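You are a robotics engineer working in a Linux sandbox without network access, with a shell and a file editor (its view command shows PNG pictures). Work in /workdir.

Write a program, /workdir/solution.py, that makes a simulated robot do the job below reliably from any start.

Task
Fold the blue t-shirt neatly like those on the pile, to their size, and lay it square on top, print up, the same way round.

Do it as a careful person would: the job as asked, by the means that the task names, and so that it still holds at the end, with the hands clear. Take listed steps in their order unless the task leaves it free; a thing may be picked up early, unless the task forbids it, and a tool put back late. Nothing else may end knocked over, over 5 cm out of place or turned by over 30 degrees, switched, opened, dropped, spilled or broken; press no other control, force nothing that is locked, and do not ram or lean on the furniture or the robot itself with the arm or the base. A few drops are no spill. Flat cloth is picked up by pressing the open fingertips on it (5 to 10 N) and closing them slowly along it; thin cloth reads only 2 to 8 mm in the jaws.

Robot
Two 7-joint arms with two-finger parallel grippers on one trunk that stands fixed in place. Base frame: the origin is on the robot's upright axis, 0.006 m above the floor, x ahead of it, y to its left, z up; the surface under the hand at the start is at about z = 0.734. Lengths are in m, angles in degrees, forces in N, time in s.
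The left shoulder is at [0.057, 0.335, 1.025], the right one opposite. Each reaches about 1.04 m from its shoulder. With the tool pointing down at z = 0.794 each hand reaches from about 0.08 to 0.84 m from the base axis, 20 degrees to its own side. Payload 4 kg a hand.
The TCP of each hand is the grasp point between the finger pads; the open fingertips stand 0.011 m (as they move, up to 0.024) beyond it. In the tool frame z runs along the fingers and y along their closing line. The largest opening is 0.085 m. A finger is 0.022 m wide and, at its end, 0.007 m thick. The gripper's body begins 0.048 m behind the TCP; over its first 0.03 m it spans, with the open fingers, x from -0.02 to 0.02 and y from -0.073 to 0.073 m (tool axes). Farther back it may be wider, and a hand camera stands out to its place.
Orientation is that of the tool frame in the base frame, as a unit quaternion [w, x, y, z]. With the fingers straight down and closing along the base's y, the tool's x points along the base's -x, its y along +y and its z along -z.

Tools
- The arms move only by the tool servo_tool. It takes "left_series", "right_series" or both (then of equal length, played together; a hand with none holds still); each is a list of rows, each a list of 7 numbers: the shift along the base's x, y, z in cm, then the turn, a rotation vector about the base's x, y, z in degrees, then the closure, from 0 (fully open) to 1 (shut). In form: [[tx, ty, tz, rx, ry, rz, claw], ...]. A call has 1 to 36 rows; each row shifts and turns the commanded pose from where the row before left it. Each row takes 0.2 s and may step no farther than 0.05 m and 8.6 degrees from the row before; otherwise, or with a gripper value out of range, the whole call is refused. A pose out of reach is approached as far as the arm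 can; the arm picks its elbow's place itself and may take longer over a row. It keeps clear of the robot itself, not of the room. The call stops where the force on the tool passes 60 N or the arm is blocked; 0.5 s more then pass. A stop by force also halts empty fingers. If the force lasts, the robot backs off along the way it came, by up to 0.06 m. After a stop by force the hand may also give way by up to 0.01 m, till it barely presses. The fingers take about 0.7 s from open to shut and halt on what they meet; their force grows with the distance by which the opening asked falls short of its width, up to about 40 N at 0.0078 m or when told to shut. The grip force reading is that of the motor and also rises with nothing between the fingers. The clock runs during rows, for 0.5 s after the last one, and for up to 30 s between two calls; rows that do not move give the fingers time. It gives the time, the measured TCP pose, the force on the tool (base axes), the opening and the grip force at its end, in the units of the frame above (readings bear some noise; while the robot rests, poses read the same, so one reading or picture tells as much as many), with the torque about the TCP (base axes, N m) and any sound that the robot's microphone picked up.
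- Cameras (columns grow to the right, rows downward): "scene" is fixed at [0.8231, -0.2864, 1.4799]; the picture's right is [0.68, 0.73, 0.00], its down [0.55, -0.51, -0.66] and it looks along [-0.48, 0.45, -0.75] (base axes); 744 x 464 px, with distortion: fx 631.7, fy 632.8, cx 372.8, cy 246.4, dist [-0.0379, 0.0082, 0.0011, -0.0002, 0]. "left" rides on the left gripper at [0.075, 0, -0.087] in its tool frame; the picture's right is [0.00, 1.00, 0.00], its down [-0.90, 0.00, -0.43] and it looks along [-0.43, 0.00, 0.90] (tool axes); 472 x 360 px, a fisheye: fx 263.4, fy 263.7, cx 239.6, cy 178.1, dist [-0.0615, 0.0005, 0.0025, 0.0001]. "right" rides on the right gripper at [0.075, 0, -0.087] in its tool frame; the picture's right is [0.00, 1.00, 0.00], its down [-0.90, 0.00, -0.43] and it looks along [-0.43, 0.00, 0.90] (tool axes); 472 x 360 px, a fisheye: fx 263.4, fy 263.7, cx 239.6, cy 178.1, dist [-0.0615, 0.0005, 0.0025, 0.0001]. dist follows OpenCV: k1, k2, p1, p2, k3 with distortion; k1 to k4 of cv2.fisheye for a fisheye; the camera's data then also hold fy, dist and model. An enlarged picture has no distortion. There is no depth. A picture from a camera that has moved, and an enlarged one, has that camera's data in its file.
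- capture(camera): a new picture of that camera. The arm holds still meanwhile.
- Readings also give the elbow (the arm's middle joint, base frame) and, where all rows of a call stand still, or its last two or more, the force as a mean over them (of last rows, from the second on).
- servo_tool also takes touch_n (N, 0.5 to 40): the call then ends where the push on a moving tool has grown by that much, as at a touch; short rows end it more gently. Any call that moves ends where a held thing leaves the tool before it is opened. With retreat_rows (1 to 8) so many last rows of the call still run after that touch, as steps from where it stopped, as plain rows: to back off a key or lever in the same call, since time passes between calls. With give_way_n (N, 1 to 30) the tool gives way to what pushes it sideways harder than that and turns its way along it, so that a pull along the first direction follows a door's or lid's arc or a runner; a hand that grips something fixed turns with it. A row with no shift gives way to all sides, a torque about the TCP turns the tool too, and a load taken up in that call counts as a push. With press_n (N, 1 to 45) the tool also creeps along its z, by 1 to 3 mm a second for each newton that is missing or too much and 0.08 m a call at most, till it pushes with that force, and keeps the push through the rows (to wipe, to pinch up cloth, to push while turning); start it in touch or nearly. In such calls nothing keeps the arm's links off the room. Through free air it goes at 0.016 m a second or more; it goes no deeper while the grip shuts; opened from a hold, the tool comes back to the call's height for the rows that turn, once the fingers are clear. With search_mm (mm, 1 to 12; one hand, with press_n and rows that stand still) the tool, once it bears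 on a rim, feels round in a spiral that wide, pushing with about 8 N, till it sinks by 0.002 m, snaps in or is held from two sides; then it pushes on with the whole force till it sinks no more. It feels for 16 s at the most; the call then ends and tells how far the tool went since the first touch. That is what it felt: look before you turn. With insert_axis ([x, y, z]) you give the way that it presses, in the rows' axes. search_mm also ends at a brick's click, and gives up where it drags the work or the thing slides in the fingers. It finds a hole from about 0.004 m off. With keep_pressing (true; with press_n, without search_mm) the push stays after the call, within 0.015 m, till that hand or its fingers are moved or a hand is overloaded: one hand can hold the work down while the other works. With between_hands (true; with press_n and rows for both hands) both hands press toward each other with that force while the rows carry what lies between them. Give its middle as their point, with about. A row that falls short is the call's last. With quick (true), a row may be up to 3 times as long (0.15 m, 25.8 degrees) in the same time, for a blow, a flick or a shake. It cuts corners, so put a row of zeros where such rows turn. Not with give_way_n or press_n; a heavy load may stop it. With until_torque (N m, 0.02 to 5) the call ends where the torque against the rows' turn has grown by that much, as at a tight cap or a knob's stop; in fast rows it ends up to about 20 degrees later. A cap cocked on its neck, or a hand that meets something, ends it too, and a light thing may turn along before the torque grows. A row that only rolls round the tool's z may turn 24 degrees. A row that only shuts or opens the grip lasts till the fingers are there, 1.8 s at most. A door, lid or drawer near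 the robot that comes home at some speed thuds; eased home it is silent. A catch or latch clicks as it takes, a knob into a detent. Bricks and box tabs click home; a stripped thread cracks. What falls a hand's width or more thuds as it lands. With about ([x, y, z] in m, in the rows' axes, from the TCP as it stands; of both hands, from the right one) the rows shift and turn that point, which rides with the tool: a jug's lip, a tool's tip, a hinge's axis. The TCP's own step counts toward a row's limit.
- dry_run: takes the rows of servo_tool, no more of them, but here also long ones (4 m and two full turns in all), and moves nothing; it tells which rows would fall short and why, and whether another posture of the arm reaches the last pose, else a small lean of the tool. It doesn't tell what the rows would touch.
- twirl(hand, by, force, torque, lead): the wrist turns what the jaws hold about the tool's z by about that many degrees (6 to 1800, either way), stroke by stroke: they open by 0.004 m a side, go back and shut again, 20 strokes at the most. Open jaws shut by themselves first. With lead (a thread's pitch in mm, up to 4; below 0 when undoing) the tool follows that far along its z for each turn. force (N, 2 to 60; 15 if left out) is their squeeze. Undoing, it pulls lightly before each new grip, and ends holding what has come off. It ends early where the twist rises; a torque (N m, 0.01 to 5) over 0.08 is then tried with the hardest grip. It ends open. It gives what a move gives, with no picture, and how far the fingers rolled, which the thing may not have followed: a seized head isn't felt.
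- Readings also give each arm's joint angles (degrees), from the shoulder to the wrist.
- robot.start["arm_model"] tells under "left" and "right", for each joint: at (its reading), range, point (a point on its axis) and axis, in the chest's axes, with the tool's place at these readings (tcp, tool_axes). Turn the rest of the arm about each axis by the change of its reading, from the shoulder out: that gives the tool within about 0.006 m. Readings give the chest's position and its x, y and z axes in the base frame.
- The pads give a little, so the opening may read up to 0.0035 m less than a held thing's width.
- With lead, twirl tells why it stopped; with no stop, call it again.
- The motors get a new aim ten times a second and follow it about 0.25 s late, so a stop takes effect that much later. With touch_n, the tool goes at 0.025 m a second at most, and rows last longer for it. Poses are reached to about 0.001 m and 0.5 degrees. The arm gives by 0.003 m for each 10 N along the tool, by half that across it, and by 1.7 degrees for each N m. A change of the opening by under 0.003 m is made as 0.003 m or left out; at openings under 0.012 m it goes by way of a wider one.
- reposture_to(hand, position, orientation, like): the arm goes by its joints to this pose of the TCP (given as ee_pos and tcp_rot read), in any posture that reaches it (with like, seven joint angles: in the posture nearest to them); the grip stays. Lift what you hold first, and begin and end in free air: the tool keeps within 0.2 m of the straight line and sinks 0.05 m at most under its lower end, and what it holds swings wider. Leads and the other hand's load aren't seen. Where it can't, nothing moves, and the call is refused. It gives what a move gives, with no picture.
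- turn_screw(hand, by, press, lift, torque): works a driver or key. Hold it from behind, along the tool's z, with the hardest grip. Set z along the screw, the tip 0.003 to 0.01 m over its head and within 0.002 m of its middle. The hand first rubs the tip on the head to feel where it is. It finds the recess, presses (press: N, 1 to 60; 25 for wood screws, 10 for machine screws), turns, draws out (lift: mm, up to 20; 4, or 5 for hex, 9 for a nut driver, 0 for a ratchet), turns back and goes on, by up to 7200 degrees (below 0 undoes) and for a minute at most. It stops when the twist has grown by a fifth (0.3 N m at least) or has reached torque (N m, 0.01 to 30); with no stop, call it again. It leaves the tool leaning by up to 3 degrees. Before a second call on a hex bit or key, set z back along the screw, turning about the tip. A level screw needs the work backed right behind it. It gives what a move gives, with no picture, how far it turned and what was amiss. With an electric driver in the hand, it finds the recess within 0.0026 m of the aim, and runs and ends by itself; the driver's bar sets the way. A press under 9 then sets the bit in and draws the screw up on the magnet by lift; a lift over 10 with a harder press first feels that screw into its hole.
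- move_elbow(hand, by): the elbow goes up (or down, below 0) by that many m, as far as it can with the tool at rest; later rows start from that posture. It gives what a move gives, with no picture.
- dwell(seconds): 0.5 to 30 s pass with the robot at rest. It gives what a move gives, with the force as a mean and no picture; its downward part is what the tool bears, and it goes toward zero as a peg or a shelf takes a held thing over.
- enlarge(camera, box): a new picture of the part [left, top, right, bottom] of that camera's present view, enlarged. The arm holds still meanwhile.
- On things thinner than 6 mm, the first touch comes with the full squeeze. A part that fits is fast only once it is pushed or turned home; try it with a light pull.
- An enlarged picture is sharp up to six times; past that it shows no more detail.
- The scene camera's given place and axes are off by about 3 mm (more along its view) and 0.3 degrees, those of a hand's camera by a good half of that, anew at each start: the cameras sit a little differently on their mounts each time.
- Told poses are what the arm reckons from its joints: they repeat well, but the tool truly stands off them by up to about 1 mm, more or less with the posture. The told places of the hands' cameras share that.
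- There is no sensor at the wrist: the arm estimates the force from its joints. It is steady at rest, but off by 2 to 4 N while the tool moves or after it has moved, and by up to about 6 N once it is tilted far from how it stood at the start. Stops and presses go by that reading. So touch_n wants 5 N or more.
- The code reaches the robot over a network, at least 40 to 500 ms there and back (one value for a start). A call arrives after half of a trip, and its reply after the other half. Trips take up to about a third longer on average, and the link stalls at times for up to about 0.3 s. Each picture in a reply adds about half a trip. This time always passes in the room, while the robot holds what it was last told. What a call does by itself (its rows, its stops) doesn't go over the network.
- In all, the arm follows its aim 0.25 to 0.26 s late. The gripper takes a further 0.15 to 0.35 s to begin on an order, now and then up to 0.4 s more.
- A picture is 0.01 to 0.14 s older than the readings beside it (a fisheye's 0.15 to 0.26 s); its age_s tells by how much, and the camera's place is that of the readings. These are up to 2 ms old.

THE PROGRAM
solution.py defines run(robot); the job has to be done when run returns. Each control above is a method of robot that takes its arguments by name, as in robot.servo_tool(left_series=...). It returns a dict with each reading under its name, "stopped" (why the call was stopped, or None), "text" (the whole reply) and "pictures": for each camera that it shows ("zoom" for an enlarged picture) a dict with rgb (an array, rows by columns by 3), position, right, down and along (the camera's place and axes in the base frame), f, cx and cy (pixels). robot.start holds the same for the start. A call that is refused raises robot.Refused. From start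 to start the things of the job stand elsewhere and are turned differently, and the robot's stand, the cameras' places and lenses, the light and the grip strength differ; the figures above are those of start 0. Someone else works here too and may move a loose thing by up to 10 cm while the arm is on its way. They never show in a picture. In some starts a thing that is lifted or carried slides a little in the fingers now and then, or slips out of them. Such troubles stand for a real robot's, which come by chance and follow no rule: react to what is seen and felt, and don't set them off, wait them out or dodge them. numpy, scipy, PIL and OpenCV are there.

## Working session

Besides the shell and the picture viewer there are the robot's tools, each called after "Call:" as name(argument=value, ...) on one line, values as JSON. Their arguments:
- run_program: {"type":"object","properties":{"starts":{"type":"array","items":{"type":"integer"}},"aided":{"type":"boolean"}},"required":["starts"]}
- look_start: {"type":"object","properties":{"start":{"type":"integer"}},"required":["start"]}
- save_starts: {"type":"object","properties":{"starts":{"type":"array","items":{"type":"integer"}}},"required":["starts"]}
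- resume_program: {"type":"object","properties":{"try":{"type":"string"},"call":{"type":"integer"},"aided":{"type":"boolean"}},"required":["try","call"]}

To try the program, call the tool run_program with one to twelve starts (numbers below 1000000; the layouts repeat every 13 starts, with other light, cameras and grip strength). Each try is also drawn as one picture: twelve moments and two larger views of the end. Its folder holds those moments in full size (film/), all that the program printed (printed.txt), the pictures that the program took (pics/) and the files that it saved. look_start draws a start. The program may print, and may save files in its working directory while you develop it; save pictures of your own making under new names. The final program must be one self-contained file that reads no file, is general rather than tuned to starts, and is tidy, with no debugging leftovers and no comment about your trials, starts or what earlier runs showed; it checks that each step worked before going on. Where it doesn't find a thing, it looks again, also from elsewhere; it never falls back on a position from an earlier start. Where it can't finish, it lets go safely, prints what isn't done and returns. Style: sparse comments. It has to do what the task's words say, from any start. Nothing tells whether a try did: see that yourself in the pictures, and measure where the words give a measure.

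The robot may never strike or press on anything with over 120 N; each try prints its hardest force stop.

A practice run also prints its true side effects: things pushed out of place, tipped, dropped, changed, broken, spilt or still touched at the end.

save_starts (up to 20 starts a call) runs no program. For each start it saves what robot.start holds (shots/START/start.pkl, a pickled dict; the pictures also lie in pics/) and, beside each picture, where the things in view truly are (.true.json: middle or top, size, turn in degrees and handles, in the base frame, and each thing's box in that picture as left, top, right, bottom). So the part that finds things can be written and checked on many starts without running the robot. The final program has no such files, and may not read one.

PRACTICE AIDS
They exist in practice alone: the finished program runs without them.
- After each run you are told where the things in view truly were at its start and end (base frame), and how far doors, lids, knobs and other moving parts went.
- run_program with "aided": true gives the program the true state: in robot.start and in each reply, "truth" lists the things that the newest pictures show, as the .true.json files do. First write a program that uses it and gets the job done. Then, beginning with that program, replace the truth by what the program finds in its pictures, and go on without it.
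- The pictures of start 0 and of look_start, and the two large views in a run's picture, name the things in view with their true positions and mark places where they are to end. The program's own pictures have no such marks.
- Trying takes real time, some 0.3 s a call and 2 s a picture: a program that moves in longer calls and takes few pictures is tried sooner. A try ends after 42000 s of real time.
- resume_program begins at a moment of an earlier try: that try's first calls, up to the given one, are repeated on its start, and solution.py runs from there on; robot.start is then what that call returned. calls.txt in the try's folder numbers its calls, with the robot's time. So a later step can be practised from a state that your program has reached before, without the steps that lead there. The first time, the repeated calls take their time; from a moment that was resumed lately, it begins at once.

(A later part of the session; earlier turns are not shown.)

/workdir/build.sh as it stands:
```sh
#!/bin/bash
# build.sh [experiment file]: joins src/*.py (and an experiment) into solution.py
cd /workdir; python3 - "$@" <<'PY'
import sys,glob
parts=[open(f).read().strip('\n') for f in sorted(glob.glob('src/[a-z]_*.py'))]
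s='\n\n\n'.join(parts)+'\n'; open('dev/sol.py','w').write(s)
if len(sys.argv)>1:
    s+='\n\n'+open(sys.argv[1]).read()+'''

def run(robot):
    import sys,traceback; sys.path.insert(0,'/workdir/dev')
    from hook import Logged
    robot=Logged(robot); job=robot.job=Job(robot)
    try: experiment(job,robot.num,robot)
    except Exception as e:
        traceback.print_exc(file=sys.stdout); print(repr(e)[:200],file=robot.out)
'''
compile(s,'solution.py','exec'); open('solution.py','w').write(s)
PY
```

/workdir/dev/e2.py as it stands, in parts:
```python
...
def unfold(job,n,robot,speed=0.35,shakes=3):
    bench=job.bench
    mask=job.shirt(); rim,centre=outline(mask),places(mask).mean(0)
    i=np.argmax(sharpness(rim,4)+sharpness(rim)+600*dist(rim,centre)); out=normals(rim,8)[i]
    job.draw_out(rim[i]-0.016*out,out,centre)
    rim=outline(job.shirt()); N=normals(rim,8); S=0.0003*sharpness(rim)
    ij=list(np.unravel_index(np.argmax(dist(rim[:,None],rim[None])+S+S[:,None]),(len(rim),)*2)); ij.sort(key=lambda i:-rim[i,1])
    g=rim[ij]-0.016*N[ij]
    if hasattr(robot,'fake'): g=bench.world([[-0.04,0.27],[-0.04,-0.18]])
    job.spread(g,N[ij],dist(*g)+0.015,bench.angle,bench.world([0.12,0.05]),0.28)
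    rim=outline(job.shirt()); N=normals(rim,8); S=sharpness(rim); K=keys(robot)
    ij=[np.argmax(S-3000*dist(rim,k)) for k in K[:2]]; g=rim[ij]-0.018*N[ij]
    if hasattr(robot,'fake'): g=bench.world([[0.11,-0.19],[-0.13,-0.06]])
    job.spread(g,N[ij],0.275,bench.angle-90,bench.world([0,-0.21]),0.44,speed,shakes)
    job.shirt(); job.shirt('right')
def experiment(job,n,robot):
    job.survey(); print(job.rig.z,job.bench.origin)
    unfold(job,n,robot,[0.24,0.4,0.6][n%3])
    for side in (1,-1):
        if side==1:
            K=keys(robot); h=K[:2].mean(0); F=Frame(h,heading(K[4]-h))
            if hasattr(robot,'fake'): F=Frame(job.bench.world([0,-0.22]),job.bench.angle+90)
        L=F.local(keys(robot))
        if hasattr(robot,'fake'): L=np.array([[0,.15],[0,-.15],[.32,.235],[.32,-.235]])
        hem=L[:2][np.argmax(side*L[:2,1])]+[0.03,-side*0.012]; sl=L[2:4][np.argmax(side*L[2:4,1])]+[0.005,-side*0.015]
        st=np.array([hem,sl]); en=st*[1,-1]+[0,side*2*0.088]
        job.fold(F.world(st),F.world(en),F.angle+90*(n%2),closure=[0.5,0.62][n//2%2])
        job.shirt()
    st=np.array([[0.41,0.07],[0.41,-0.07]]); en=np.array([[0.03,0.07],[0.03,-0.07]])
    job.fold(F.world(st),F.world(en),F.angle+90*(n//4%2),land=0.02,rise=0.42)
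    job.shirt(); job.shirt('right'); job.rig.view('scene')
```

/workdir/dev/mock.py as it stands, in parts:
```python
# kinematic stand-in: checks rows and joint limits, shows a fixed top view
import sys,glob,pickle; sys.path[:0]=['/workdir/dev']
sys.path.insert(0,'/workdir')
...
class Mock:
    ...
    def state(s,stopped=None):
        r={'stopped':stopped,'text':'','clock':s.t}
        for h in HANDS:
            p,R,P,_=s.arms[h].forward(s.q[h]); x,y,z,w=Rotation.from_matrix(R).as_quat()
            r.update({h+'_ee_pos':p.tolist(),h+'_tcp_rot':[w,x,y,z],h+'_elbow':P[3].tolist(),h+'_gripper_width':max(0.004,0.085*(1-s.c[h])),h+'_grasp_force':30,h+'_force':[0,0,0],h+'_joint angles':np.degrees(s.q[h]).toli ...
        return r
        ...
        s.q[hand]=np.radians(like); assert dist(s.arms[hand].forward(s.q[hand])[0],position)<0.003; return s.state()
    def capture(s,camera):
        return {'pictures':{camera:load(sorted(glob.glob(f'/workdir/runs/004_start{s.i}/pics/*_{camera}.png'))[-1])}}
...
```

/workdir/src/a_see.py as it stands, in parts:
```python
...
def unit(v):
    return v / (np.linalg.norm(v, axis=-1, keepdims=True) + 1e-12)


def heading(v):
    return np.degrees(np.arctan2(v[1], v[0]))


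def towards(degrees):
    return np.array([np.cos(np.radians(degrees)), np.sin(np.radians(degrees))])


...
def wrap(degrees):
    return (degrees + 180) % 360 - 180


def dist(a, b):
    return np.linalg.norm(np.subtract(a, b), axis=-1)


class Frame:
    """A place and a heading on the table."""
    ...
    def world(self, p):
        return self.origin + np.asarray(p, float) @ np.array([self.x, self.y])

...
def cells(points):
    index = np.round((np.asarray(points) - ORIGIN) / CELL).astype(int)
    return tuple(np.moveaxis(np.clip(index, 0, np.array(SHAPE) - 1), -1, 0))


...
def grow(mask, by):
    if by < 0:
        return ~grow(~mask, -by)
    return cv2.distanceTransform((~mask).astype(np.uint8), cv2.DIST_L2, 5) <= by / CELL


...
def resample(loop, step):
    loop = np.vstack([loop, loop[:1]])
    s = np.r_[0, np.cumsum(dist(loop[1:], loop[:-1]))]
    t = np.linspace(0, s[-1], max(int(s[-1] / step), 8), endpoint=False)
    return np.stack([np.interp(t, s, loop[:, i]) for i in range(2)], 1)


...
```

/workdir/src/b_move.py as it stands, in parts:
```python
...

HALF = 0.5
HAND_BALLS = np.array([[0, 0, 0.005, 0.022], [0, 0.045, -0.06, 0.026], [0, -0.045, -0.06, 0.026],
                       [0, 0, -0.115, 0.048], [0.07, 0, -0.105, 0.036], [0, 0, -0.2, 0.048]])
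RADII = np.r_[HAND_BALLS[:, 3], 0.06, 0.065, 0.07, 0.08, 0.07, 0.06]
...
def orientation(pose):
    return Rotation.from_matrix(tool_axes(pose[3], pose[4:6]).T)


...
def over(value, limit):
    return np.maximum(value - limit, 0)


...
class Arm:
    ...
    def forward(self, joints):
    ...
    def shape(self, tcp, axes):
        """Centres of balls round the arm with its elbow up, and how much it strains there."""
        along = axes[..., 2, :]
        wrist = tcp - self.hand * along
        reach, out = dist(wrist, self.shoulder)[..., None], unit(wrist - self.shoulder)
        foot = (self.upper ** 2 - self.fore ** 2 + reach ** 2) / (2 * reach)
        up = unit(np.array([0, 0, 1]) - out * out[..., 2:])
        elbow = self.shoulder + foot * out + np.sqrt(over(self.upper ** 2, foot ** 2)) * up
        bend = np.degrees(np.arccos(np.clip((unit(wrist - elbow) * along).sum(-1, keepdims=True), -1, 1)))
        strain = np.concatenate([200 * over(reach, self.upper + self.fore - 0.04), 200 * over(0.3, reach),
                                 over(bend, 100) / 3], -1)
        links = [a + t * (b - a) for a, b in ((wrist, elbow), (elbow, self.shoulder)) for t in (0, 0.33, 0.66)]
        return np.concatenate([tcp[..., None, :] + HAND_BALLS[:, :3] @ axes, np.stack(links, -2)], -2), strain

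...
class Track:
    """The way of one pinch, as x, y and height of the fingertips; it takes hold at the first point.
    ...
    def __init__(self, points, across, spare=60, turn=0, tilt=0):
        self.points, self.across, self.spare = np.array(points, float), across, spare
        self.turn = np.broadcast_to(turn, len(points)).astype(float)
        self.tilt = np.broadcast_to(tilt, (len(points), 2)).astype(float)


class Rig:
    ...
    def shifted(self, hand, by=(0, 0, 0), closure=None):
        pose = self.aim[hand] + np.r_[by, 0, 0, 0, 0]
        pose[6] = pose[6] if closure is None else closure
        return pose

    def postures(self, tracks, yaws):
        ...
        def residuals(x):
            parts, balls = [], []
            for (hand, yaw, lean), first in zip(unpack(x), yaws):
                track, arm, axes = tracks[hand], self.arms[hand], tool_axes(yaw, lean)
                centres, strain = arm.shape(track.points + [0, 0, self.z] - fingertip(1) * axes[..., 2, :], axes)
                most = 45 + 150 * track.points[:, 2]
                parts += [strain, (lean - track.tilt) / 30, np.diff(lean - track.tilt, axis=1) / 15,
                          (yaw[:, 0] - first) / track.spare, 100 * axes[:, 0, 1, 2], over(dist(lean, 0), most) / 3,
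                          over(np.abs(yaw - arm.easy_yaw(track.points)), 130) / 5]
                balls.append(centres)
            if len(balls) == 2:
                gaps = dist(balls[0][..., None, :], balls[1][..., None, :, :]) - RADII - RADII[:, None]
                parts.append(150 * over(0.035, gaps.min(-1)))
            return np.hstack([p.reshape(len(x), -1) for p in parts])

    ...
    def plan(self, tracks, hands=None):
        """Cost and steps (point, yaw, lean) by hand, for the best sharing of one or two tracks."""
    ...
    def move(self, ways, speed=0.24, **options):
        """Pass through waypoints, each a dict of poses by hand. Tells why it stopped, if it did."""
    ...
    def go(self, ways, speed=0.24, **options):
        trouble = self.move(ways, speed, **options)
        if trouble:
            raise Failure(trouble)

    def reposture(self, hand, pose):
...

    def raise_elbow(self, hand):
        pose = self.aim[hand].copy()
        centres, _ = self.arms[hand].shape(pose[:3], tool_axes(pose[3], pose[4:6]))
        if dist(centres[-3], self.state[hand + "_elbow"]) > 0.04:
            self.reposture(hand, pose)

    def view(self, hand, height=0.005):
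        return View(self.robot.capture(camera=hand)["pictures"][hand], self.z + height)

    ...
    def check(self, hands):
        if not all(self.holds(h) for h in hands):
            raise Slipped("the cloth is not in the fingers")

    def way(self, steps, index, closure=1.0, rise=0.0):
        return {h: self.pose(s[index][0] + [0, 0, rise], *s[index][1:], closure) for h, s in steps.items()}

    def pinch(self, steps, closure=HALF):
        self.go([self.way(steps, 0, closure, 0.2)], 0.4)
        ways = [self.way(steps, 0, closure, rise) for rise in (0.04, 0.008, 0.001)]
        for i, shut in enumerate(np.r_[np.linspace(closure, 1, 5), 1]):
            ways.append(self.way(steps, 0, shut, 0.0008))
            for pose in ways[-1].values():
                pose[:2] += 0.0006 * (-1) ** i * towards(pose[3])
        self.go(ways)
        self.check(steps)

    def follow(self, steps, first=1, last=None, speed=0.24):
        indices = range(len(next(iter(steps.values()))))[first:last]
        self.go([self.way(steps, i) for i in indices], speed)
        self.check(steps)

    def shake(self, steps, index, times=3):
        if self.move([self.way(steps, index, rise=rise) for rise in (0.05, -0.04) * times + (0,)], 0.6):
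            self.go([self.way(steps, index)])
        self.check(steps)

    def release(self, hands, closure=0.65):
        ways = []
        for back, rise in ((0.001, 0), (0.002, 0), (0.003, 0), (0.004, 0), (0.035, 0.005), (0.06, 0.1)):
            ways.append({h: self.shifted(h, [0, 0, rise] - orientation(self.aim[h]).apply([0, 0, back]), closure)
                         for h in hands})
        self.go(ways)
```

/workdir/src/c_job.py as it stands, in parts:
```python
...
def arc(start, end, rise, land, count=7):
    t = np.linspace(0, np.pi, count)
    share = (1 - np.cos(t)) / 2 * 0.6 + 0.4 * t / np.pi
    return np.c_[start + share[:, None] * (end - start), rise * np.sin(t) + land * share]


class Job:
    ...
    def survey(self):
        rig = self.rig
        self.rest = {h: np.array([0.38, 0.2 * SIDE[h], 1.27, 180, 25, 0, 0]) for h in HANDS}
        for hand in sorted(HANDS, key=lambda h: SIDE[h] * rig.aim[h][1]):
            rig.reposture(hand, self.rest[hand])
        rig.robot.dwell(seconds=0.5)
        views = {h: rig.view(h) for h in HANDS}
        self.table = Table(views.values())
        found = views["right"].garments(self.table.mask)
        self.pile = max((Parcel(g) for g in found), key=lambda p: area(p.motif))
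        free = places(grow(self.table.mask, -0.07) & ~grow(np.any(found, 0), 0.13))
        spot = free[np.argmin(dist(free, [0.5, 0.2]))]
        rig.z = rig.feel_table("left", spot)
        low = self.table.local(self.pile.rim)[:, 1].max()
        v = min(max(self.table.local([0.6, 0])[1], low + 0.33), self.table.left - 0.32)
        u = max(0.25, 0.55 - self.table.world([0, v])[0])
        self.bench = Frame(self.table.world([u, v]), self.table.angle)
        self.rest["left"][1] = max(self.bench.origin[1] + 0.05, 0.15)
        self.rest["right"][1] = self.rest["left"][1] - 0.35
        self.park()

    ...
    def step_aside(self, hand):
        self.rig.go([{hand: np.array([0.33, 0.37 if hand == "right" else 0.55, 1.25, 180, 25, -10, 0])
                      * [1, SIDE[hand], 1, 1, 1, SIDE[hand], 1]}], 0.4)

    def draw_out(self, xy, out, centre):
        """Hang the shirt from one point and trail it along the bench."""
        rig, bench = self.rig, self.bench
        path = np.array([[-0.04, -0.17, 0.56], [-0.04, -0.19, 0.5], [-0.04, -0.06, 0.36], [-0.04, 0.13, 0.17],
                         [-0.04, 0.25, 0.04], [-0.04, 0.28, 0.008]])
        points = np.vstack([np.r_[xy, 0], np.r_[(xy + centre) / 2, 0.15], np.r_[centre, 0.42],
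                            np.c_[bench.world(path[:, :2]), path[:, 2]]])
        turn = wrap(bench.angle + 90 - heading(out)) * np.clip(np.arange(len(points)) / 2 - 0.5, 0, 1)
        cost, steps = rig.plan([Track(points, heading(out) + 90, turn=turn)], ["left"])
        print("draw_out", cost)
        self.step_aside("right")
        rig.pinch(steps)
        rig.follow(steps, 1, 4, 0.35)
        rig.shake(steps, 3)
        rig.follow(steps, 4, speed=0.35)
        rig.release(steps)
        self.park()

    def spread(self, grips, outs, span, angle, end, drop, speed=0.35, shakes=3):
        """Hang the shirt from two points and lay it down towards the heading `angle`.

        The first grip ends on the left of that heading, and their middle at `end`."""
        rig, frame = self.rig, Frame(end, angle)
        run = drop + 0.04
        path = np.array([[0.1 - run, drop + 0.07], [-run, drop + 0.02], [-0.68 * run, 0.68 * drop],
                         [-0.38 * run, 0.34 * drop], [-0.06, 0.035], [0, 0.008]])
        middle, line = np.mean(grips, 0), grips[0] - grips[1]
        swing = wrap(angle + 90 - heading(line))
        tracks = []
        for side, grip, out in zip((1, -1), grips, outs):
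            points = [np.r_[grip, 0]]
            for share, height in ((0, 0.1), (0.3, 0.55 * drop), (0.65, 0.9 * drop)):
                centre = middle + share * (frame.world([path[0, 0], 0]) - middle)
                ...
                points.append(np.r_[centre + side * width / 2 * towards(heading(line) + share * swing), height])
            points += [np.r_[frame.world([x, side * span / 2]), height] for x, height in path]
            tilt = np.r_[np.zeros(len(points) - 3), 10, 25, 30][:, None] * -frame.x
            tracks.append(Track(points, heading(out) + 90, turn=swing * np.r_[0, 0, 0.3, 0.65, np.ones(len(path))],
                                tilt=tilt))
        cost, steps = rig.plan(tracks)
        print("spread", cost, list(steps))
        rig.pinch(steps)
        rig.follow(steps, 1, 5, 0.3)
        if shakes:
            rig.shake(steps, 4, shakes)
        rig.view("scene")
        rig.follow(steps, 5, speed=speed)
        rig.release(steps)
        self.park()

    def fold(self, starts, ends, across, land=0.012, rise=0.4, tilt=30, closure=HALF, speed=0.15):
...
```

```bash
cd /workdir && sed -i 's/self.upper + self.fore - 0.04)/self.upper + self.fore - 0.05)/' src/b_move.py && ./build.sh dev/e2.py && cat > dev/bench.py <<'E'
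import sys; sys.path[:0]=['/workdir/dev','/workdir']
from mock import *
import pickle
T=np.array([[0,.152],[.26,.15],[.245,.185],[.32,.235],[.41,.15],[.45,.055]]); T=np.vstack([T,T[::-1]*[1,-1]])-[0.225,0]
def ops(F):
    W=lambda p:F.world(np.array(p)-[0.225,0]); o=[]
    path=np.array([[0.4,.55],[.48,.46],[.33,.3],[.18,.15],[0.01,.01]])
    o.append([Track(np.c_[W(np.c_[path[::-1,0],[s*.137]*5]),path[::-1,1]],F.angle) for s in(1,-1)])
    for s in(1,-1):
        o.append([Track(arc(W([x,s*y]),W([x,s*(0.176-y)]),0.08,0.01,3),F.angle,30) for x,y in((.03,.14),(.325,.22))])
    o.append([Track(arc(W([.41,s*.07]),W([.02,s*.07]),0.16,0.02,3),F.angle,30) for s in(1,-1)])
    return o
for i in map(int,sys.argv[1:]):
    m=Mock(i); j=Job(m); j.survey(); free=grow(j.table.mask,-0.015)&~grow(j.pile.mask,0.07)
    print(i,'table',j.table.origin.round(2),round(j.table.angle),round(j.table.left,2),'pile',j.pile.origin.round(2),round(j.pile.angle))
    for a in range(-180,180,30):
        best=[]
        for y in np.arange(-0.1,0.4,0.05):
            for x in np.arange(0.5,0.85,0.02):
                F=Frame([x,y],a)
                if free[cells(F.world(resample(T,0.02)))].all(): best.append((x+0.6*abs(y),F)); break
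        res=[]
        for _,F in sorted(best,key=lambda b:b[0])[:2]:
            c=[j.rig.plan(t)[0] for t in ops(F)]; res.append((sum(c),F.origin.round(2),np.round(c).astype(int)))
        r=min(res,key=lambda r:r[0]); print(f'{a}:{r[1]}{r[2]}',end=' ')
    print()
E
(python3 dev/bench.py 0 2 4 8 10 > v/b1.txt & python3 dev/bench.py 1 3 7 9 11 > v/b2.txt; wait); cat v/b1.txt v/b2.txt | sed 's/  */ /g;s/\[ /[/g'
```

```text
0 table [0.38 0.04] 5 0.68 pile [0.57 -0.16] -7
-180:[0.6 0.3][11 14 240 9] -150:[0.62 0.25][72 4 4 59] -120:[0.64 0.25][175 5 2 96] -90:[0.62 0.25][16 6 1 7] -60:[0.62 0.25][17 97 2 4] -30:[0.66 0.25][28 16 6 7] 0:[0.62 0.25][30 3 2 11] 30:[0.64 0.3 ][308 2 3 161] 60:[0.64 0.3 ][445 1 3 197] 90:[0.6 0.25][27 0 2 7] 120:[0.64 0.3 ][18 1 23 5] 150:[0.64 0.2 ][10 3 53 4] 
2 table [0.32 -0.04] -6 0.75 pile [0.52 -0.37] -6
-180:[0.58 0.05][6 4 7 4] -150:[0.6 0.05][8 4 1 6] -120:[0.6 0.05][10 2 1 6] -90:[0.58 0.1 ][13 2 0 3] -60:[0.6 0.05][20 4 1 7] -30:[0.62 0.05][23 7 2 9] 0:[0.6 0. ][22 2 2 6] 30:[0.62 0.05][26 1 5 24] 60:[0.58 0.1 ][25 1 2 7] 90:[0.6 0.05][16 0 1 4] 120:[0.6 0.1][9 1 2 3] 150:[0.58 0.05][6 1 5 4] 
4 table [0.3 -0.03] -6 0.76 pile [0.59 -0.27] -27
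-180:[0.58 0.2 ][7 6 6 5] -150:[0.58 0.2 ][13 3 2 10] -120:[0.62 0.15][17 3 1 18] -90:[0.56 0.2 ][11 3 1 4] -60:[0.6 0.2][15 21 1 4] -30:[0.62 0.2 ][23 6 3 6] 0:[0.58 0.15][22 1 2 6] 30:[0.62 0.2 ][45 1 3 21] 60:[0.58 0.2 ][37 1 2 12] 90:[0.58 0.2 ][21 0 1 5] 120:[0.58 0.2 ][10 0 3 2] 150:[0.58 0.15][6 2 6 3] 
8 table [0.39 -0.01] -1 0.61 pile [0.67 -0.34] 10
-180:[0.64 0.1 ][9 7 7 7] -150:[0.66 0.1 ][20 6 2 12] -120:[0.66 0.1 ][21 4 1 9] -90:[0.64 0.1 ][17 4 0 5] -60:[0.66 0.1 ][22 20 1 8] -30:[0.68 0.1 ][32 11 3 10] 0:[0.64 0.1 ][28 2 3 12] 30:[0.68 0.1 ][51 2 6 20] 60:[0.66 0.2 ][71 1 3 35] 90:[0.64 0.1 ][19 0 2 4] 120:[0.66 0.1 ][13 1 4 5] 150:[0.64 0.1 ][8 2 11 5] 
10 table [0.37 0.02] 3 0.36 pile [0.65 -0.7 ] 27
-180:[0.62 0. ][7 5 5 5] -150:[0.62 -0.05][7 6 2 4] -120:[0.64 -0.05][11 3 1 5] -90:[0.62 -0.05][16 1 0 4] -60:[0.62 0. ][22 3 1 6] -30:[0.66 0. ][29 7 2 11] 0:[0.62 0. ][25 2 2 7] 30:[0.66 0. ][29 2 7 11] 60:[0.64 0. ][24 1 4 7] 90:[0.62 0. ][16 0 2 5] 120:[0.64 0. ][11 1 3 6] 150:[0.62 0. ][8 2 6 5] 
1 table [0.2 -0.01] -2 0.69 pile [0.45 -0.39] -2
-180:[0.5 0.05][4 2 2 2] -150:[0.5 0.05][6 2 1 3] -120:[0.5 0.05][6 1 1 3] -90:[0.5 0.05][8 0 1 2] -60:[0.5 0.1][10 2 1 2] -30:[0.5 0.1][12 4 1 2] 0:[0.5 0. ][13 1 1 3] 30:[0.5 0.05][14 1 2 4] 60:[0.5 0.05][16 1 1 4] 90:[0.5 0.05][11 1 0 2] 120:[0.5 0.05][5 1 1 2] 150:[0.5 0.05][4 1 2 2] 
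3 table [0.34 -0.04] -7 0.72 pile [0.57 -0.3 ] 21
-180:[0.62 0.15][8 6 7 6] -150:[0.62 0.15][15 4 2 10] -120:[0.64 0.15][65 3 1 10] -90:[0.6 0.15][13 3 0 4] -60:[0.64 0.15][20 17 1 6] -30:[0.66 0.2 ][28 9 4 8] 0:[0.62 0.1 ][25 2 3 7] 30:[0.66 0.15][56 1 5 24] 60:[0.68 0.15][91 1 4 18] 90:[0.62 0.15][19 0 2 4] 120:[0.64 0.2 ][13 1 5 4] 150:[0.62 0.1 ][7 2 7 4] 
7 table [0.44 -0.02] -3 0.68 pile [0.62 -0.26] -25
-180:[0.7 0.2][19 10 17 24] -150:[0.72 0.15][176 11 6 122] -120:[0.72 0.15][114 8 2 53] -90:[0.7 0.15][21 12 1 8] -60:[0.72 0.15][29 90 3 9] -30:[0.74 0.2 ][41 415 11 13] 0:[0.7 0.1][40 6 6 18] 30:[0.74 0.2 ][600 3 8 275] 60:[0.72 0.15][76 1 7 40] 90:[0.72 0.2 ][129 0 7 11] 120:[0.72 0.2 ][20 2 47 7] 150:[0.7 0.15][13 4 59 8] 
9 table [0.35 0.04] 7 0.71 pile [0.63 -0.2 ] 6
-180:[0.58 0.2 ][7 5 6 5] -150:[0.58 0.25][26 2 3 21] -120:[0.6 0.25][210 3 1 45] -90:[0.6 0.2][13 4 1 5] -60:[0.58 0.2 ][13 10 1 3] -30:[0.62 0.25][22 9 4 5] 0:[0.58 0.25][25 2 1 7] 30:[0.62 0.2 ][44 1 3 20] 60:[0.6 0.25][79 1 2 35] 90:[0.58 0.2 ][21 0 1 5] 120:[0.6 0.25][13 1 4 3] 150:[0.58 0.25][7 2 34 2] 
11 table [0.34 -0.03] -6 0.6 pile [0.56 -0.45] 19
-180:[0.6 0. ][6 4 5 4] -150:[0.6 0. ][7 5 1 5] -120:[0.62 0. ][11 2 1 6] -90:[0.6 0. ][14 1 0 5] -60:[0.62 0. ][24 4 1 7] -30:[0.64 0.05][25 9 2 9] 0:[0.6 -0.05][22 2 2 9] 30:[0.64 0. ][27 2 6 10] 60:[0.6 0.05][23 1 2 6] 90:[0.62 0.05][17 0 2 4] 120:[0.62 0.05][10 1 2 5] 150:[0.6 0. ][7 1 5 5] 
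```

```bash
cd /workdir && python3 - <<'E'
s=open('src/b_move.py').read()
s=s.replace('''        self.points, self.across, self.spare = np.array(points, float), across, spare
        self.turn = np.broadcast_to(turn, len(points)).astype(float)
        self.tilt = np.broadcast_to(tilt, (len(points), 2)).astype(float)
''','''        self.across, self.spare = across, spare
        self.points = np.vstack([points[0] + CLEAR, points, points[-1] + CLEAR])
        self.turn = np.pad(np.broadcast_to(turn, len(points)), 1, "edge")
        self.tilt = np.pad(np.broadcast_to(tilt, (len(points), 2)), ((1, 1), (0, 0)))
''').replace("HALF = 0.5\n","HALF = 0.5\nCLEAR = np.array([0, 0, 0.14])\n").replace("100 * axes[:, 0, 1, 2]","100 * axes[:, 1, 1, 2]")
a=s.index("    def way(self")
s=s[:a]+'''    def way(self, steps, index, closure=1.0, rise=0.0):
        return {h: self.pose(s[index][0] + [0, 0, rise], *s[index][1:], closure) for h, s in steps.items()}

    def pinch(self, steps, closure=HALF):
        self.go([self.way(steps, 0, closure)], 0.4)
        ways = [self.way(steps, 1, closure, rise) for rise in (0.04, 0.008, 0.001)]
        for i, shut in enumerate(np.r_[np.linspace(closure, 1, 5), 1]):
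            ways.append(self.way(steps, 1, shut, 0.0008))
            for pose in ways[-1].values():
                pose[:2] += 0.0006 * (-1) ** i * towards(pose[3])
        self.go(ways)
        self.check(steps)

    def follow(self, steps, first=2, last=-1, speed=0.24):
        indices = range(len(next(iter(steps.values()))))[first:last]
        self.go([self.way(steps, i) for i in indices], speed)
        self.check(steps)

    def shake(self, steps, index, times=3):
        if self.move([self.way(steps, index, rise=rise) for rise in (-0.09, 0) * times], 0.6):
            self.go([self.way(steps, index)])
        self.check(steps)

    def release(self, steps, closure=0.65):
        ways = [{h: self.shifted(h, [0, 0, rise] - orientation(self.aim[h]).apply([0, 0, back]), closure)
                 for h in steps} for back, rise in ((0.001, 0), (0.002, 0), (0.003, 0), (0.004, 0), (0.025, 0.01))]
        self.go(ways + [self.way(steps, -1, closure)])
'''
open('src/b_move.py','w').write(s)
s=open('src/c_job.py').read()
s=s.replace('''    def draw_out(self, xy, out, centre):''','''    def draw_out(self, xy, out, centre, twist=1):''')
s=s.replace('''[[-0.04, -0.17, 0.56], [-0.04, -0.19, 0.5], [-0.04, -0.06, 0.36], [-0.04, 0.13, 0.17],
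                         [-0.04, 0.25, 0.04], [-0.04, 0.28, 0.008]])''','''[[-0.1, 0.2, 0.58], [-0.1, 0.23, 0.5], [-0.08, 0.1, 0.36], [-0.05, -0.09, 0.17],
                         [-0.035, -0.21, 0.04], [-0.03, -0.24, 0.008]])''')
s=s.replace("turn = wrap(bench.angle + 90 - heading(out)) *","turn = wrap(bench.angle + (-90 if twist else 90) - heading(out)) *")
s=s.replace("rig.follow(steps, 1, 4, 0.35)\n        rig.shake(steps, 3)\n        rig.follow(steps, 4,","rig.follow(steps, 2, 5, 0.35)\n        rig.shake(steps, 4)\n        rig.follow(steps, 5,")
s=s.replace("rig.follow(steps, 1, 5, 0.3)","rig.follow(steps, 2, 6, 0.3)").replace("rig.shake(steps, 4, shakes)","rig.shake(steps, 5, shakes)").replace("rig.follow(steps, 5, speed=speed)","rig.follow(steps, 6, speed=speed)")
s=s.replace("[0.1 - run, drop + 0.07]","[0.1 - run, drop + 0.11]").replace("low + 0.33","low + 0.31")
open('src/c_job.py','w').write(s)
s=open('dev/e2.py').read()
s=s.replace("out,centre)","out,centre,n%4!=3)")
s=s.replace("g=bench.world([[-0.04,0.27],[-0.04,-0.18]])","g=bench.world([[-0.1,0.21],[-0.03,-0.24]])")
s=s.replace("job.spread(g,N[ij],dist(*g)+0.015,bench.angle,bench.world([0.12,0.05]),0.28)","D=Frame(bench.world([0.1,0.03]),min(heading(bench.origin)+20,35))\n    job.spread(g,N[ij],dist(*g)+0.015,D.angle,D.origin,0.28)")
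s=s.replace("g=bench.world([[0.11,-0.19],[-0.13,-0.06]])","g=D.world([[0,0.23],[-0.235,0.085]])")
s=s.replace("bench.angle-90,bench.world([0,-0.21])","bench.angle+0.25*heading(bench.origin),bench.world([0.2,0])")
s=s.replace("Frame(job.bench.world([0,-0.22]),job.bench.angle+90)","Frame(job.bench.world([0.215,0]),job.bench.angle+180+0.25*heading(job.bench.origin))")
open('dev/e2.py','w').write(s)
E
./build.sh dev/e2.py && python3 dev/mock.py | sed 's/array//g;s/\(\.[0-9]\)[0-9]\{6,\}/\1/g' | cut -c1-130 | grep -v '^fold [0-9]\.\|^draw_out\|^0'
```

```text
spread 22.3 ['left', 'right']
spread 31.9 ['left', 'right']
fold 12.3 {'left': (118, ([ 18., -23.]), ([16., -6.])), 'right': (281, ([-0.,  2.]), ([ 7., 26.]))}
fold 612.4 {'right': (230, ([51., 55.]), ([48., 38.])), 'left': (286, ([ 0., -1.]), ([ 23., -23.]))}
fold 31.4 {'right': (101, ([-1.,  3.]), ([51., 31.])), 'left': (281, ([ 0., -0.]), ([30.,  1.]))}
== 0 [0.61 0.27] 122 -0.42 0.035 3
spread 4.7 ['left', 'right']
spread 13.4 ['left', 'right']
fold 12.4 {'right': (94, ([-0.,  1.]), ([27.,  8.])), 'left': (268, ([-0., -1.]), ([28., -7.]))}
== 1 [0.55 0.02] 118 -0.43 0.044 3
spread 6.8 ['left', 'right']
spread 14.9 ['left', 'right']
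fold 13.0 {'right': (246, ([20., 35.]), ([21., 14.])), 'left': (84, ([-0., -1.]), ([  4., -11.]))}
fold 15.4 {'right': (264, ([ 1., 10.]), ([29., 10.])), 'left': (265, ([ -1., -10.]), ([ 31., -11.]))}
== 2 [0.58 0.03] 118 -0.43 0.035 3
spread 14.0 ['left', 'right']
spread 20.5 ['left', 'right']
fold 16.8 {'left': (171, ([24., -7.]), ([16., -6.])), 'right': (204, ([23., 25.]), ([3., 4.]))}
fold 20.7 {'right': (267, ([1., 9.]), ([39., 14.])), 'left': (267, ([ -1., -11.]), ([33., -7.]))}
== 3 [0.61 0.14] 120 -0.43 0.033 3
spread 11.8 ['left', 'right']
spread 16.2 ['left', 'right']
fold 10.3 {'left': (103, ([ 10., -21.]), ([11., -8.])), 'right': (268, ([0., 3.]), ([ 5., 25.]))}
fold 25.7 {'right': (230, ([34., 36.]), ([26., 25.])), 'left': (88, ([-0., -1.]), ([ 4., -9.]))}
fold 17.2 {'right': (190, ([16.,  4.]), ([33., 17.])), 'left': (189, ([-11.,  -4.]), ([27., -5.]))}
== 4 [0.57 0.17] 119 -0.43 0.034 3
spread 5.0 ['left', 'right']
spread 14.0 ['left', 'right']
fold 15.2 {'right': (187, ([16.,  4.]), ([26., 10.])), 'left': (184, ([-11.,  -2.]), ([ 30., -14.]))}
== 5 [0.56 0.  ] 117 -0.43 0.034 3
spread 7.8 ['left', 'right']
spread 17.4 ['left', 'right']
fold 10.2 {'right': (257, ([ 9., 28.]), ([20., 19.])), 'left': (87, ([ 1., -8.]), ([ 0., -0.]))}
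fold 16.0 {'right': (243, ([23., 35.]), ([23., 16.])), 'left': (87, ([-0., -1.]), ([  6., -13.]))}
fold 18.6 {'right': (190, ([16.,  4.]), ([33., 12.])), 'left': (188, ([-11.,  -3.]), ([ 32., -11.]))}
== 6 [0.59 0.03] 121 -0.43 0.034 3
spread 28.5 ['left', 'right']
spread 38.2 ['left', 'right']
fold 19.2 {'left': (172, ([39., -9.]), ([ 32., -12.])), 'right': (182, ([4., 0.]), ([ 8., 27.]))}
fold 196.8 {'left': (173, ([ 29., -15.]), ([ 29., -20.])), 'right': (200, ([27., 30.]), ([12., -4.]))}
  CLOSE fold/follow 3 -0.008 (9, 7)
fold 39.9 {'right': (192, ([18.,  6.]), ([55., 22.])), 'left': (190, ([-9., -3.]), ([45., -5.]))}
== 7 [0.7  0.16] 122 -0.43 -0.083 3
spread 13.4 ['left', 'right']
spread 24.3 ['left', 'right']
fold 19.1 {'left': (119, ([ 24., -33.]), ([ 25., -15.])), 'right': (270, ([-0.,  2.]), ([ 4., 23.]))}
fold 39.5 {'right': (221, ([40., 33.]), ([36., 18.])), 'left': (90, ([ 0., -1.]), ([ 13., -17.]))}
fold 24.7 {'right': (91, ([-0.,  1.]), ([43., 14.])), 'left': (270, ([ 0., -1.]), ([38., -7.]))}
== 8 [0.64 0.08] 119 -0.43 0.033 3
spread 14.0 ['left', 'right']
spread 21.0 ['left', 'right']
fold 59.3 {'right': (222, ([42., 40.]), ([37., 27.])), 'left': (193, ([-1., -0.]), ([ 23., -15.]))}
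fold 21.4 {'right': (101, ([-0.,  2.]), ([42., 26.])), 'left': (282, ([ 0., -1.]), ([24., -0.]))}
== 9 [0.58 0.2 ] 120 -0.43 0.033 3
spread 7.0 ['left', 'right']
spread 18.9 ['left', 'right']
fold 17.7 {'left': (118, ([ 24., -35.]), ([ 24., -17.])), 'right': (93, ([-0.,  1.]), ([ 4., 17.]))}
fold 11.4 {'left': (107, ([ 12., -28.]), ([ 21., -18.])), 'right': (272, ([ 1., 11.]), ([0., 1.]))}
fold 19.8 {'right': (93, ([-0.,  1.]), ([37.,  8.])), 'left': (273, ([ 0., -2.]), ([35., -7.]))}
== 10 [0.62 0.  ] 119 -0.43 0.042 3
spread 6.5 ['left', 'right']
spread 17.7 ['left', 'right']
  LIMIT unfold/spread/shake left 5 [142. -12.  90.  60.  22. 101.  -9.] [0.46 0.09 1.27]
  LIMIT unfold/spread/follow left 7 [179. -71. 130.  45.  46.  70.   0.] [0.75 0.13 0.8 ]
  LIMIT unfold/spread/release left 0 [178. -74. 131.  45.  49.  58.   1.] [0.8  0.12 0.78]
fold 10.4 {'right': (184, ([14.,  7.]), ([20., 16.])), 'left': (160, ([ 13., -18.]), ([ 1., -1.]))}
fold 11.5 {'right': (184, ([37.,  9.]), ([22., 15.])), 'left': (174, ([ 1., -0.]), ([  2., -16.]))}
fold 17.9 {'right': (264, ([ 1., 10.]), ([32.,  9.])), 'left': (265, ([ -1., -10.]), ([ 35., -13.]))}
== 11 [0.6 0. ] 117 -0.43 0.035 3
```

```bash
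cd /workdir && python3 - <<'E'
s=open('src/b_move.py').read()
s=s.replace('''                                 over(bend, 100) / 3], -1)''','''                                 over(bend, 100) / 3, 40 * over(0.08, ahead)], -1)''').replace('''        strain = np.conc''','''        ahead = ((elbow - self.shoulder)[..., :2] * unit(out[..., :2])).sum(-1, keepdims=True)
        strain = np.conc''')
open('src/b_move.py','w').write(s)
s=open('src/c_job.py').read()
s=s.replace('''        self.rest["left"][1] = max(self.bench.origin[1] + 0.05, 0.15)
        self.rest["right"][1] = self.rest["left"][1] - 0.35
''','''        self.rest["left"][:2] = 0.52, max(self.bench.origin[1] + 0.03, 0.1)
        self.rest["right"][:2] = 0.5, min(self.rest["left"][1] - 0.33, -0.12)
''').replace("np.array([0.33, 0.37 if","np.array([0.46, 0.37 if")
open('src/c_job.py','w').write(s)
s=open('dev/e2.py').read()
s=s.replace('''        job.fold(F.world(st),F.world(en),F.angle+90*(n%2),closure=[0.5,0.62][n//2%2])
''','''        for part in ([[1],[0]] if n%13 in (0,7,8,9) else [[0,1]]):
            job.fold(F.world(st[part]),F.world(en[part]),F.angle+90*(n%2),closure=[0.5,0.62][n//2%2])
''')
open('dev/e2.py','w').write(s)
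E
./build.sh dev/e2.py && python3 dev/mock.py | cut -c1-130 | grep  '==\|LIM\|CLO'
```

```text
== 0 [0.61 0.27] 155 -0.42 0.049 3
== 1 [0.55 0.02] 117 -0.42 0.044 3
== 2 [0.58 0.03] 117 -0.42 0.035 3
== 3 [0.61 0.14] 118 -0.42 0.035 3
== 4 [0.57 0.17] 118 -0.42 0.034 3
== 5 [0.56 0.  ] 116 -0.42 0.034 3
== 6 [0.59 0.03] 120 -0.42 0.034 3
== 7 [0.7  0.16] 150 -0.42 0.034 3
== 8 [0.64 0.08] 149 -0.42 0.044 3
  LIMIT unfold/draw_out/follow left 8 [ 175.  -41.  129.   84.   36.   68. -145.] [0.54 0.11 0.93]
  LIMIT unfold/draw_out/release left 0 [ 196.  -65.  138.   64.   43.   65. -153.] [ 0.58 -0.04  0.77]
  LIMIT unfold/draw_out/park left 0 [ 191.  -49.  130.   63.   40.   80. -135.] [0.57 0.   0.96]
== 9 [0.58 0.2 ] 151 -0.42 0.045 3
== 10 [0.62 0.  ] 117 -0.42 0.044 3
== 11 [0.6 0. ] 116 -0.42 0.035 3
```

```bash
cd /workdir && python3 - <<'E'
s=open('src/b_move.py').read()
s=s.replace('''        if dist(centres[-3], self.state[hand + "_elbow"]) > 0.04:
            self.reposture(hand, pose)
''','''        off = centres[-3] - self.state[hand + "_elbow"]
        if dist(off, 0) > 0.05 and not gently:
            self.reposture(hand, pose)
        elif off[2] > 0.01:
            self.state = self.robot.move_elbow(hand=hand, by=float(off[2] + 0.01))
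            print("elbow", off, centres[-3] - self.state[hand + "_elbow"], self.state[hand + "_joint angles"])
''').replace("def raise_elbow(self, hand):","def raise_elbow(self, hand, gently=False):")
s=s.replace('''        self.go([self.way(steps, 0, closure)], 0.4)
''','''        self.go([self.way(steps, 0, closure)], 0.4)
        for hand in steps:
            self.raise_elbow(hand, gently=True)
''').replace('''    def shake(self, steps, index, times=3):
''','''    def shake(self, steps, index, times=3):
        for hand in steps:
            self.raise_elbow(hand, gently=True)
''')
open('src/b_move.py','w').write(s)
s=open('dev/mock.py').read()
s=s.replace('''    def capture(''','''    def move_elbow(s,hand,by):
        a=s.arms[hand]; q=s.q[hand]; p,R,_,_=a.forward(q)
        for _ in range(60):
            y,Ry,P,A=a.forward(q); J=np.vstack([np.cross(A,y-P).T,A.T]); n=np.linalg.svd(J)[2][-1]; g=np.cross(A[:3],P[3]-P[:3])[:,2]@n[:3]
            q=q+np.clip(2*g,-.05,.05)*n+np.linalg.pinv(J)@np.r_[p-y,Rotation.from_matrix(R@Ry.T).as_rotvec()]
        s.q[hand]=q; s.t+=2; return s.state()
    def capture(''')
open('dev/mock.py','w').write(s)
E
./build.sh dev/e2.py && python3 dev/mock.py | cut -c1-130 | grep  '==\|LIM\|CLO'
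```

```text
== 0 [0.61 0.27] 155 -0.42 0.049 3
== 1 [0.55 0.02] 116 -0.42 0.044 3
== 2 [0.58 0.03] 117 -0.42 0.035 3
== 3 [0.61 0.14] 123 -0.42 0.035 3
== 4 [0.57 0.17] 117 -0.42 0.034 2
== 5 [0.56 0.  ] 116 -0.42 0.034 3
== 6 [0.59 0.03] 119 -0.42 0.034 3
== 7 [0.7  0.16] 151 -0.42 0.034 3
== 8 [0.64 0.08] 151 -0.42 0.044 3
  LIMIT unfold/draw_out/follow left 8 [ 175.  -41.  129.   84.   36.   68. -145.] [0.54 0.11 0.93]
  LIMIT unfold/draw_out/release left 0 [ 196.  -65.  138.   64.   43.   65. -153.] [ 0.58 -0.04  0.77]
  LIMIT unfold/draw_out/park left 0 [ 191.  -49.  130.   63.   40.   80. -135.] [0.57 0.   0.96]
== 9 [0.58 0.2 ] 155 -0.42 0.045 3
== 10 [0.62 0.  ] 121 -0.42 0.039 3
== 11 [0.6 0. ] 116 -0.42 0.035 3
```

```bash
cd /workdir && sed -i 's/^        s.t+=1$/        s.t+=1\n        if os.environ.get("Q"): print(who,*[np.degrees(s.q[h]).round().astype(int) for h in hs])/; s/^import sys,glob,pickle/import os,sys,glob,pickle/' dev/mock.py && Q=1 python3 dev/mock.py 9 | head -18 | cut -c1-170
```

```text
survey/feel_table [ 20  31  10 122 -11  28  12]
survey/feel_table [ 18  36   8 123 -13  21  14]
survey/feel_table [ 24  20  14 117  -7  44   8]
survey/park [ 32   6  19  64   4  86 -13] [ 34  11   1  58  13  90 -31]
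0.740108235294118 [0.579 0.204]
draw_out 13.074196577139857
unfold/draw_out/step_aside [  7  -3  24  78 -15  84  16]
unfold/draw_out/pinch [ 16  29  14  96 -11  52  37]
unfold/draw_out/pinch [ 12  42   9 105 -17  30  42]
unfold/draw_out/follow [ 35   3  52  52  -7 105 -81]
unfold/draw_out/shake [109  -4 114  52   3 104 -86]
  LIMIT unfold/draw_out/follow left 8 [ 175.  -41.  129.   84.   36.   68. -145.] [0.54 0.11 0.93]
unfold/draw_out/follow [ 196  -65  138   64   43   65 -153]
  LIMIT unfold/draw_out/release left 0 [ 196.  -65.  138.   64.   43.   65. -153.] [ 0.58 -0.04  0.77]
unfold/draw_out/release [ 197  -56  134   55   39   81 -148]
  LIMIT unfold/draw_out/park left 0 [ 191.  -49.  130.   63.   40.   80. -135.] [0.57 0.   0.96]
unfold/draw_out/park [136 -20  88  65  38  94 -35] [ 32  11  -3  58  14  90 -32]
spread 20.21152237864267 ['left', 'right']
```

```bash
cd /workdir && python3 - <<'E'
s=open('src/b_move.py').read()
a=s.index("    def raise_elbow"); b=s.index("    def view(")
s=s[:a]+'''    def raise_elbow(self, hand):
        if abs(wrap(self.state[hand + "_joint angles"][2])) > 30:
            self.reposture(hand, self.aim[hand].copy())

'''+s[b:]
s=s.replace('''times=3):
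        for hand in steps:
            self.raise_elbow(hand, gently=True)
''','''times=3):
        if len(steps) == 1:
            self.raise_elbow(*steps)
''').replace(", gently=True","").replace("40 * over(0.08, ahead)","30 * over(0.13, ahead)")
open('src/b_move.py','w').write(s)
s=open('src/c_job.py').read()
s=s.replace("[[-0.1, 0.2, 0.58], [-0.1, 0.23, 0.5], [-0.08, 0.1, 0.36]","[[0, 0.18, 0.58], [-0.05, 0.23, 0.5], [-0.06, 0.1, 0.36]").replace("np.array([0.46, 0.37 if","np.array([0.55, 0.35 if")
s=s.replace('''0.52, max(self.bench.origin[1] + 0.03, 0.1)''','''0.55, max(self.bench.origin[1], 0.1)''')
open('src/c_job.py','w').write(s)
E
./build.sh dev/e2.py && python3 dev/mock.py | cut -c1-130 | grep  '==\|LIM\|CLO'
```

```text
== 0 [0.61 0.27] 154 -0.4 0.048 3
== 1 [0.55 0.02] 117 -0.4 0.044 3
== 2 [0.58 0.03] 117 -0.4 0.035 3
== 3 [0.61 0.14] 117 -0.4 0.035 3
== 4 [0.57 0.17] 117 -0.4 0.033 3
== 5 [0.56 0.  ] 116 -0.4 0.034 3
== 6 [0.59 0.03] 120 -0.4 0.034 3
== 7 [0.7  0.16] 150 -0.4 0.034 2
== 8 [0.64 0.08] 149 -0.4 0.044 3
== 9 [0.58 0.2 ] 150 -0.4 0.044 3
== 10 [0.62 0.  ] 118 -0.4 0.044 3
== 11 [0.6 0. ] 116 -0.4 0.034 3
```

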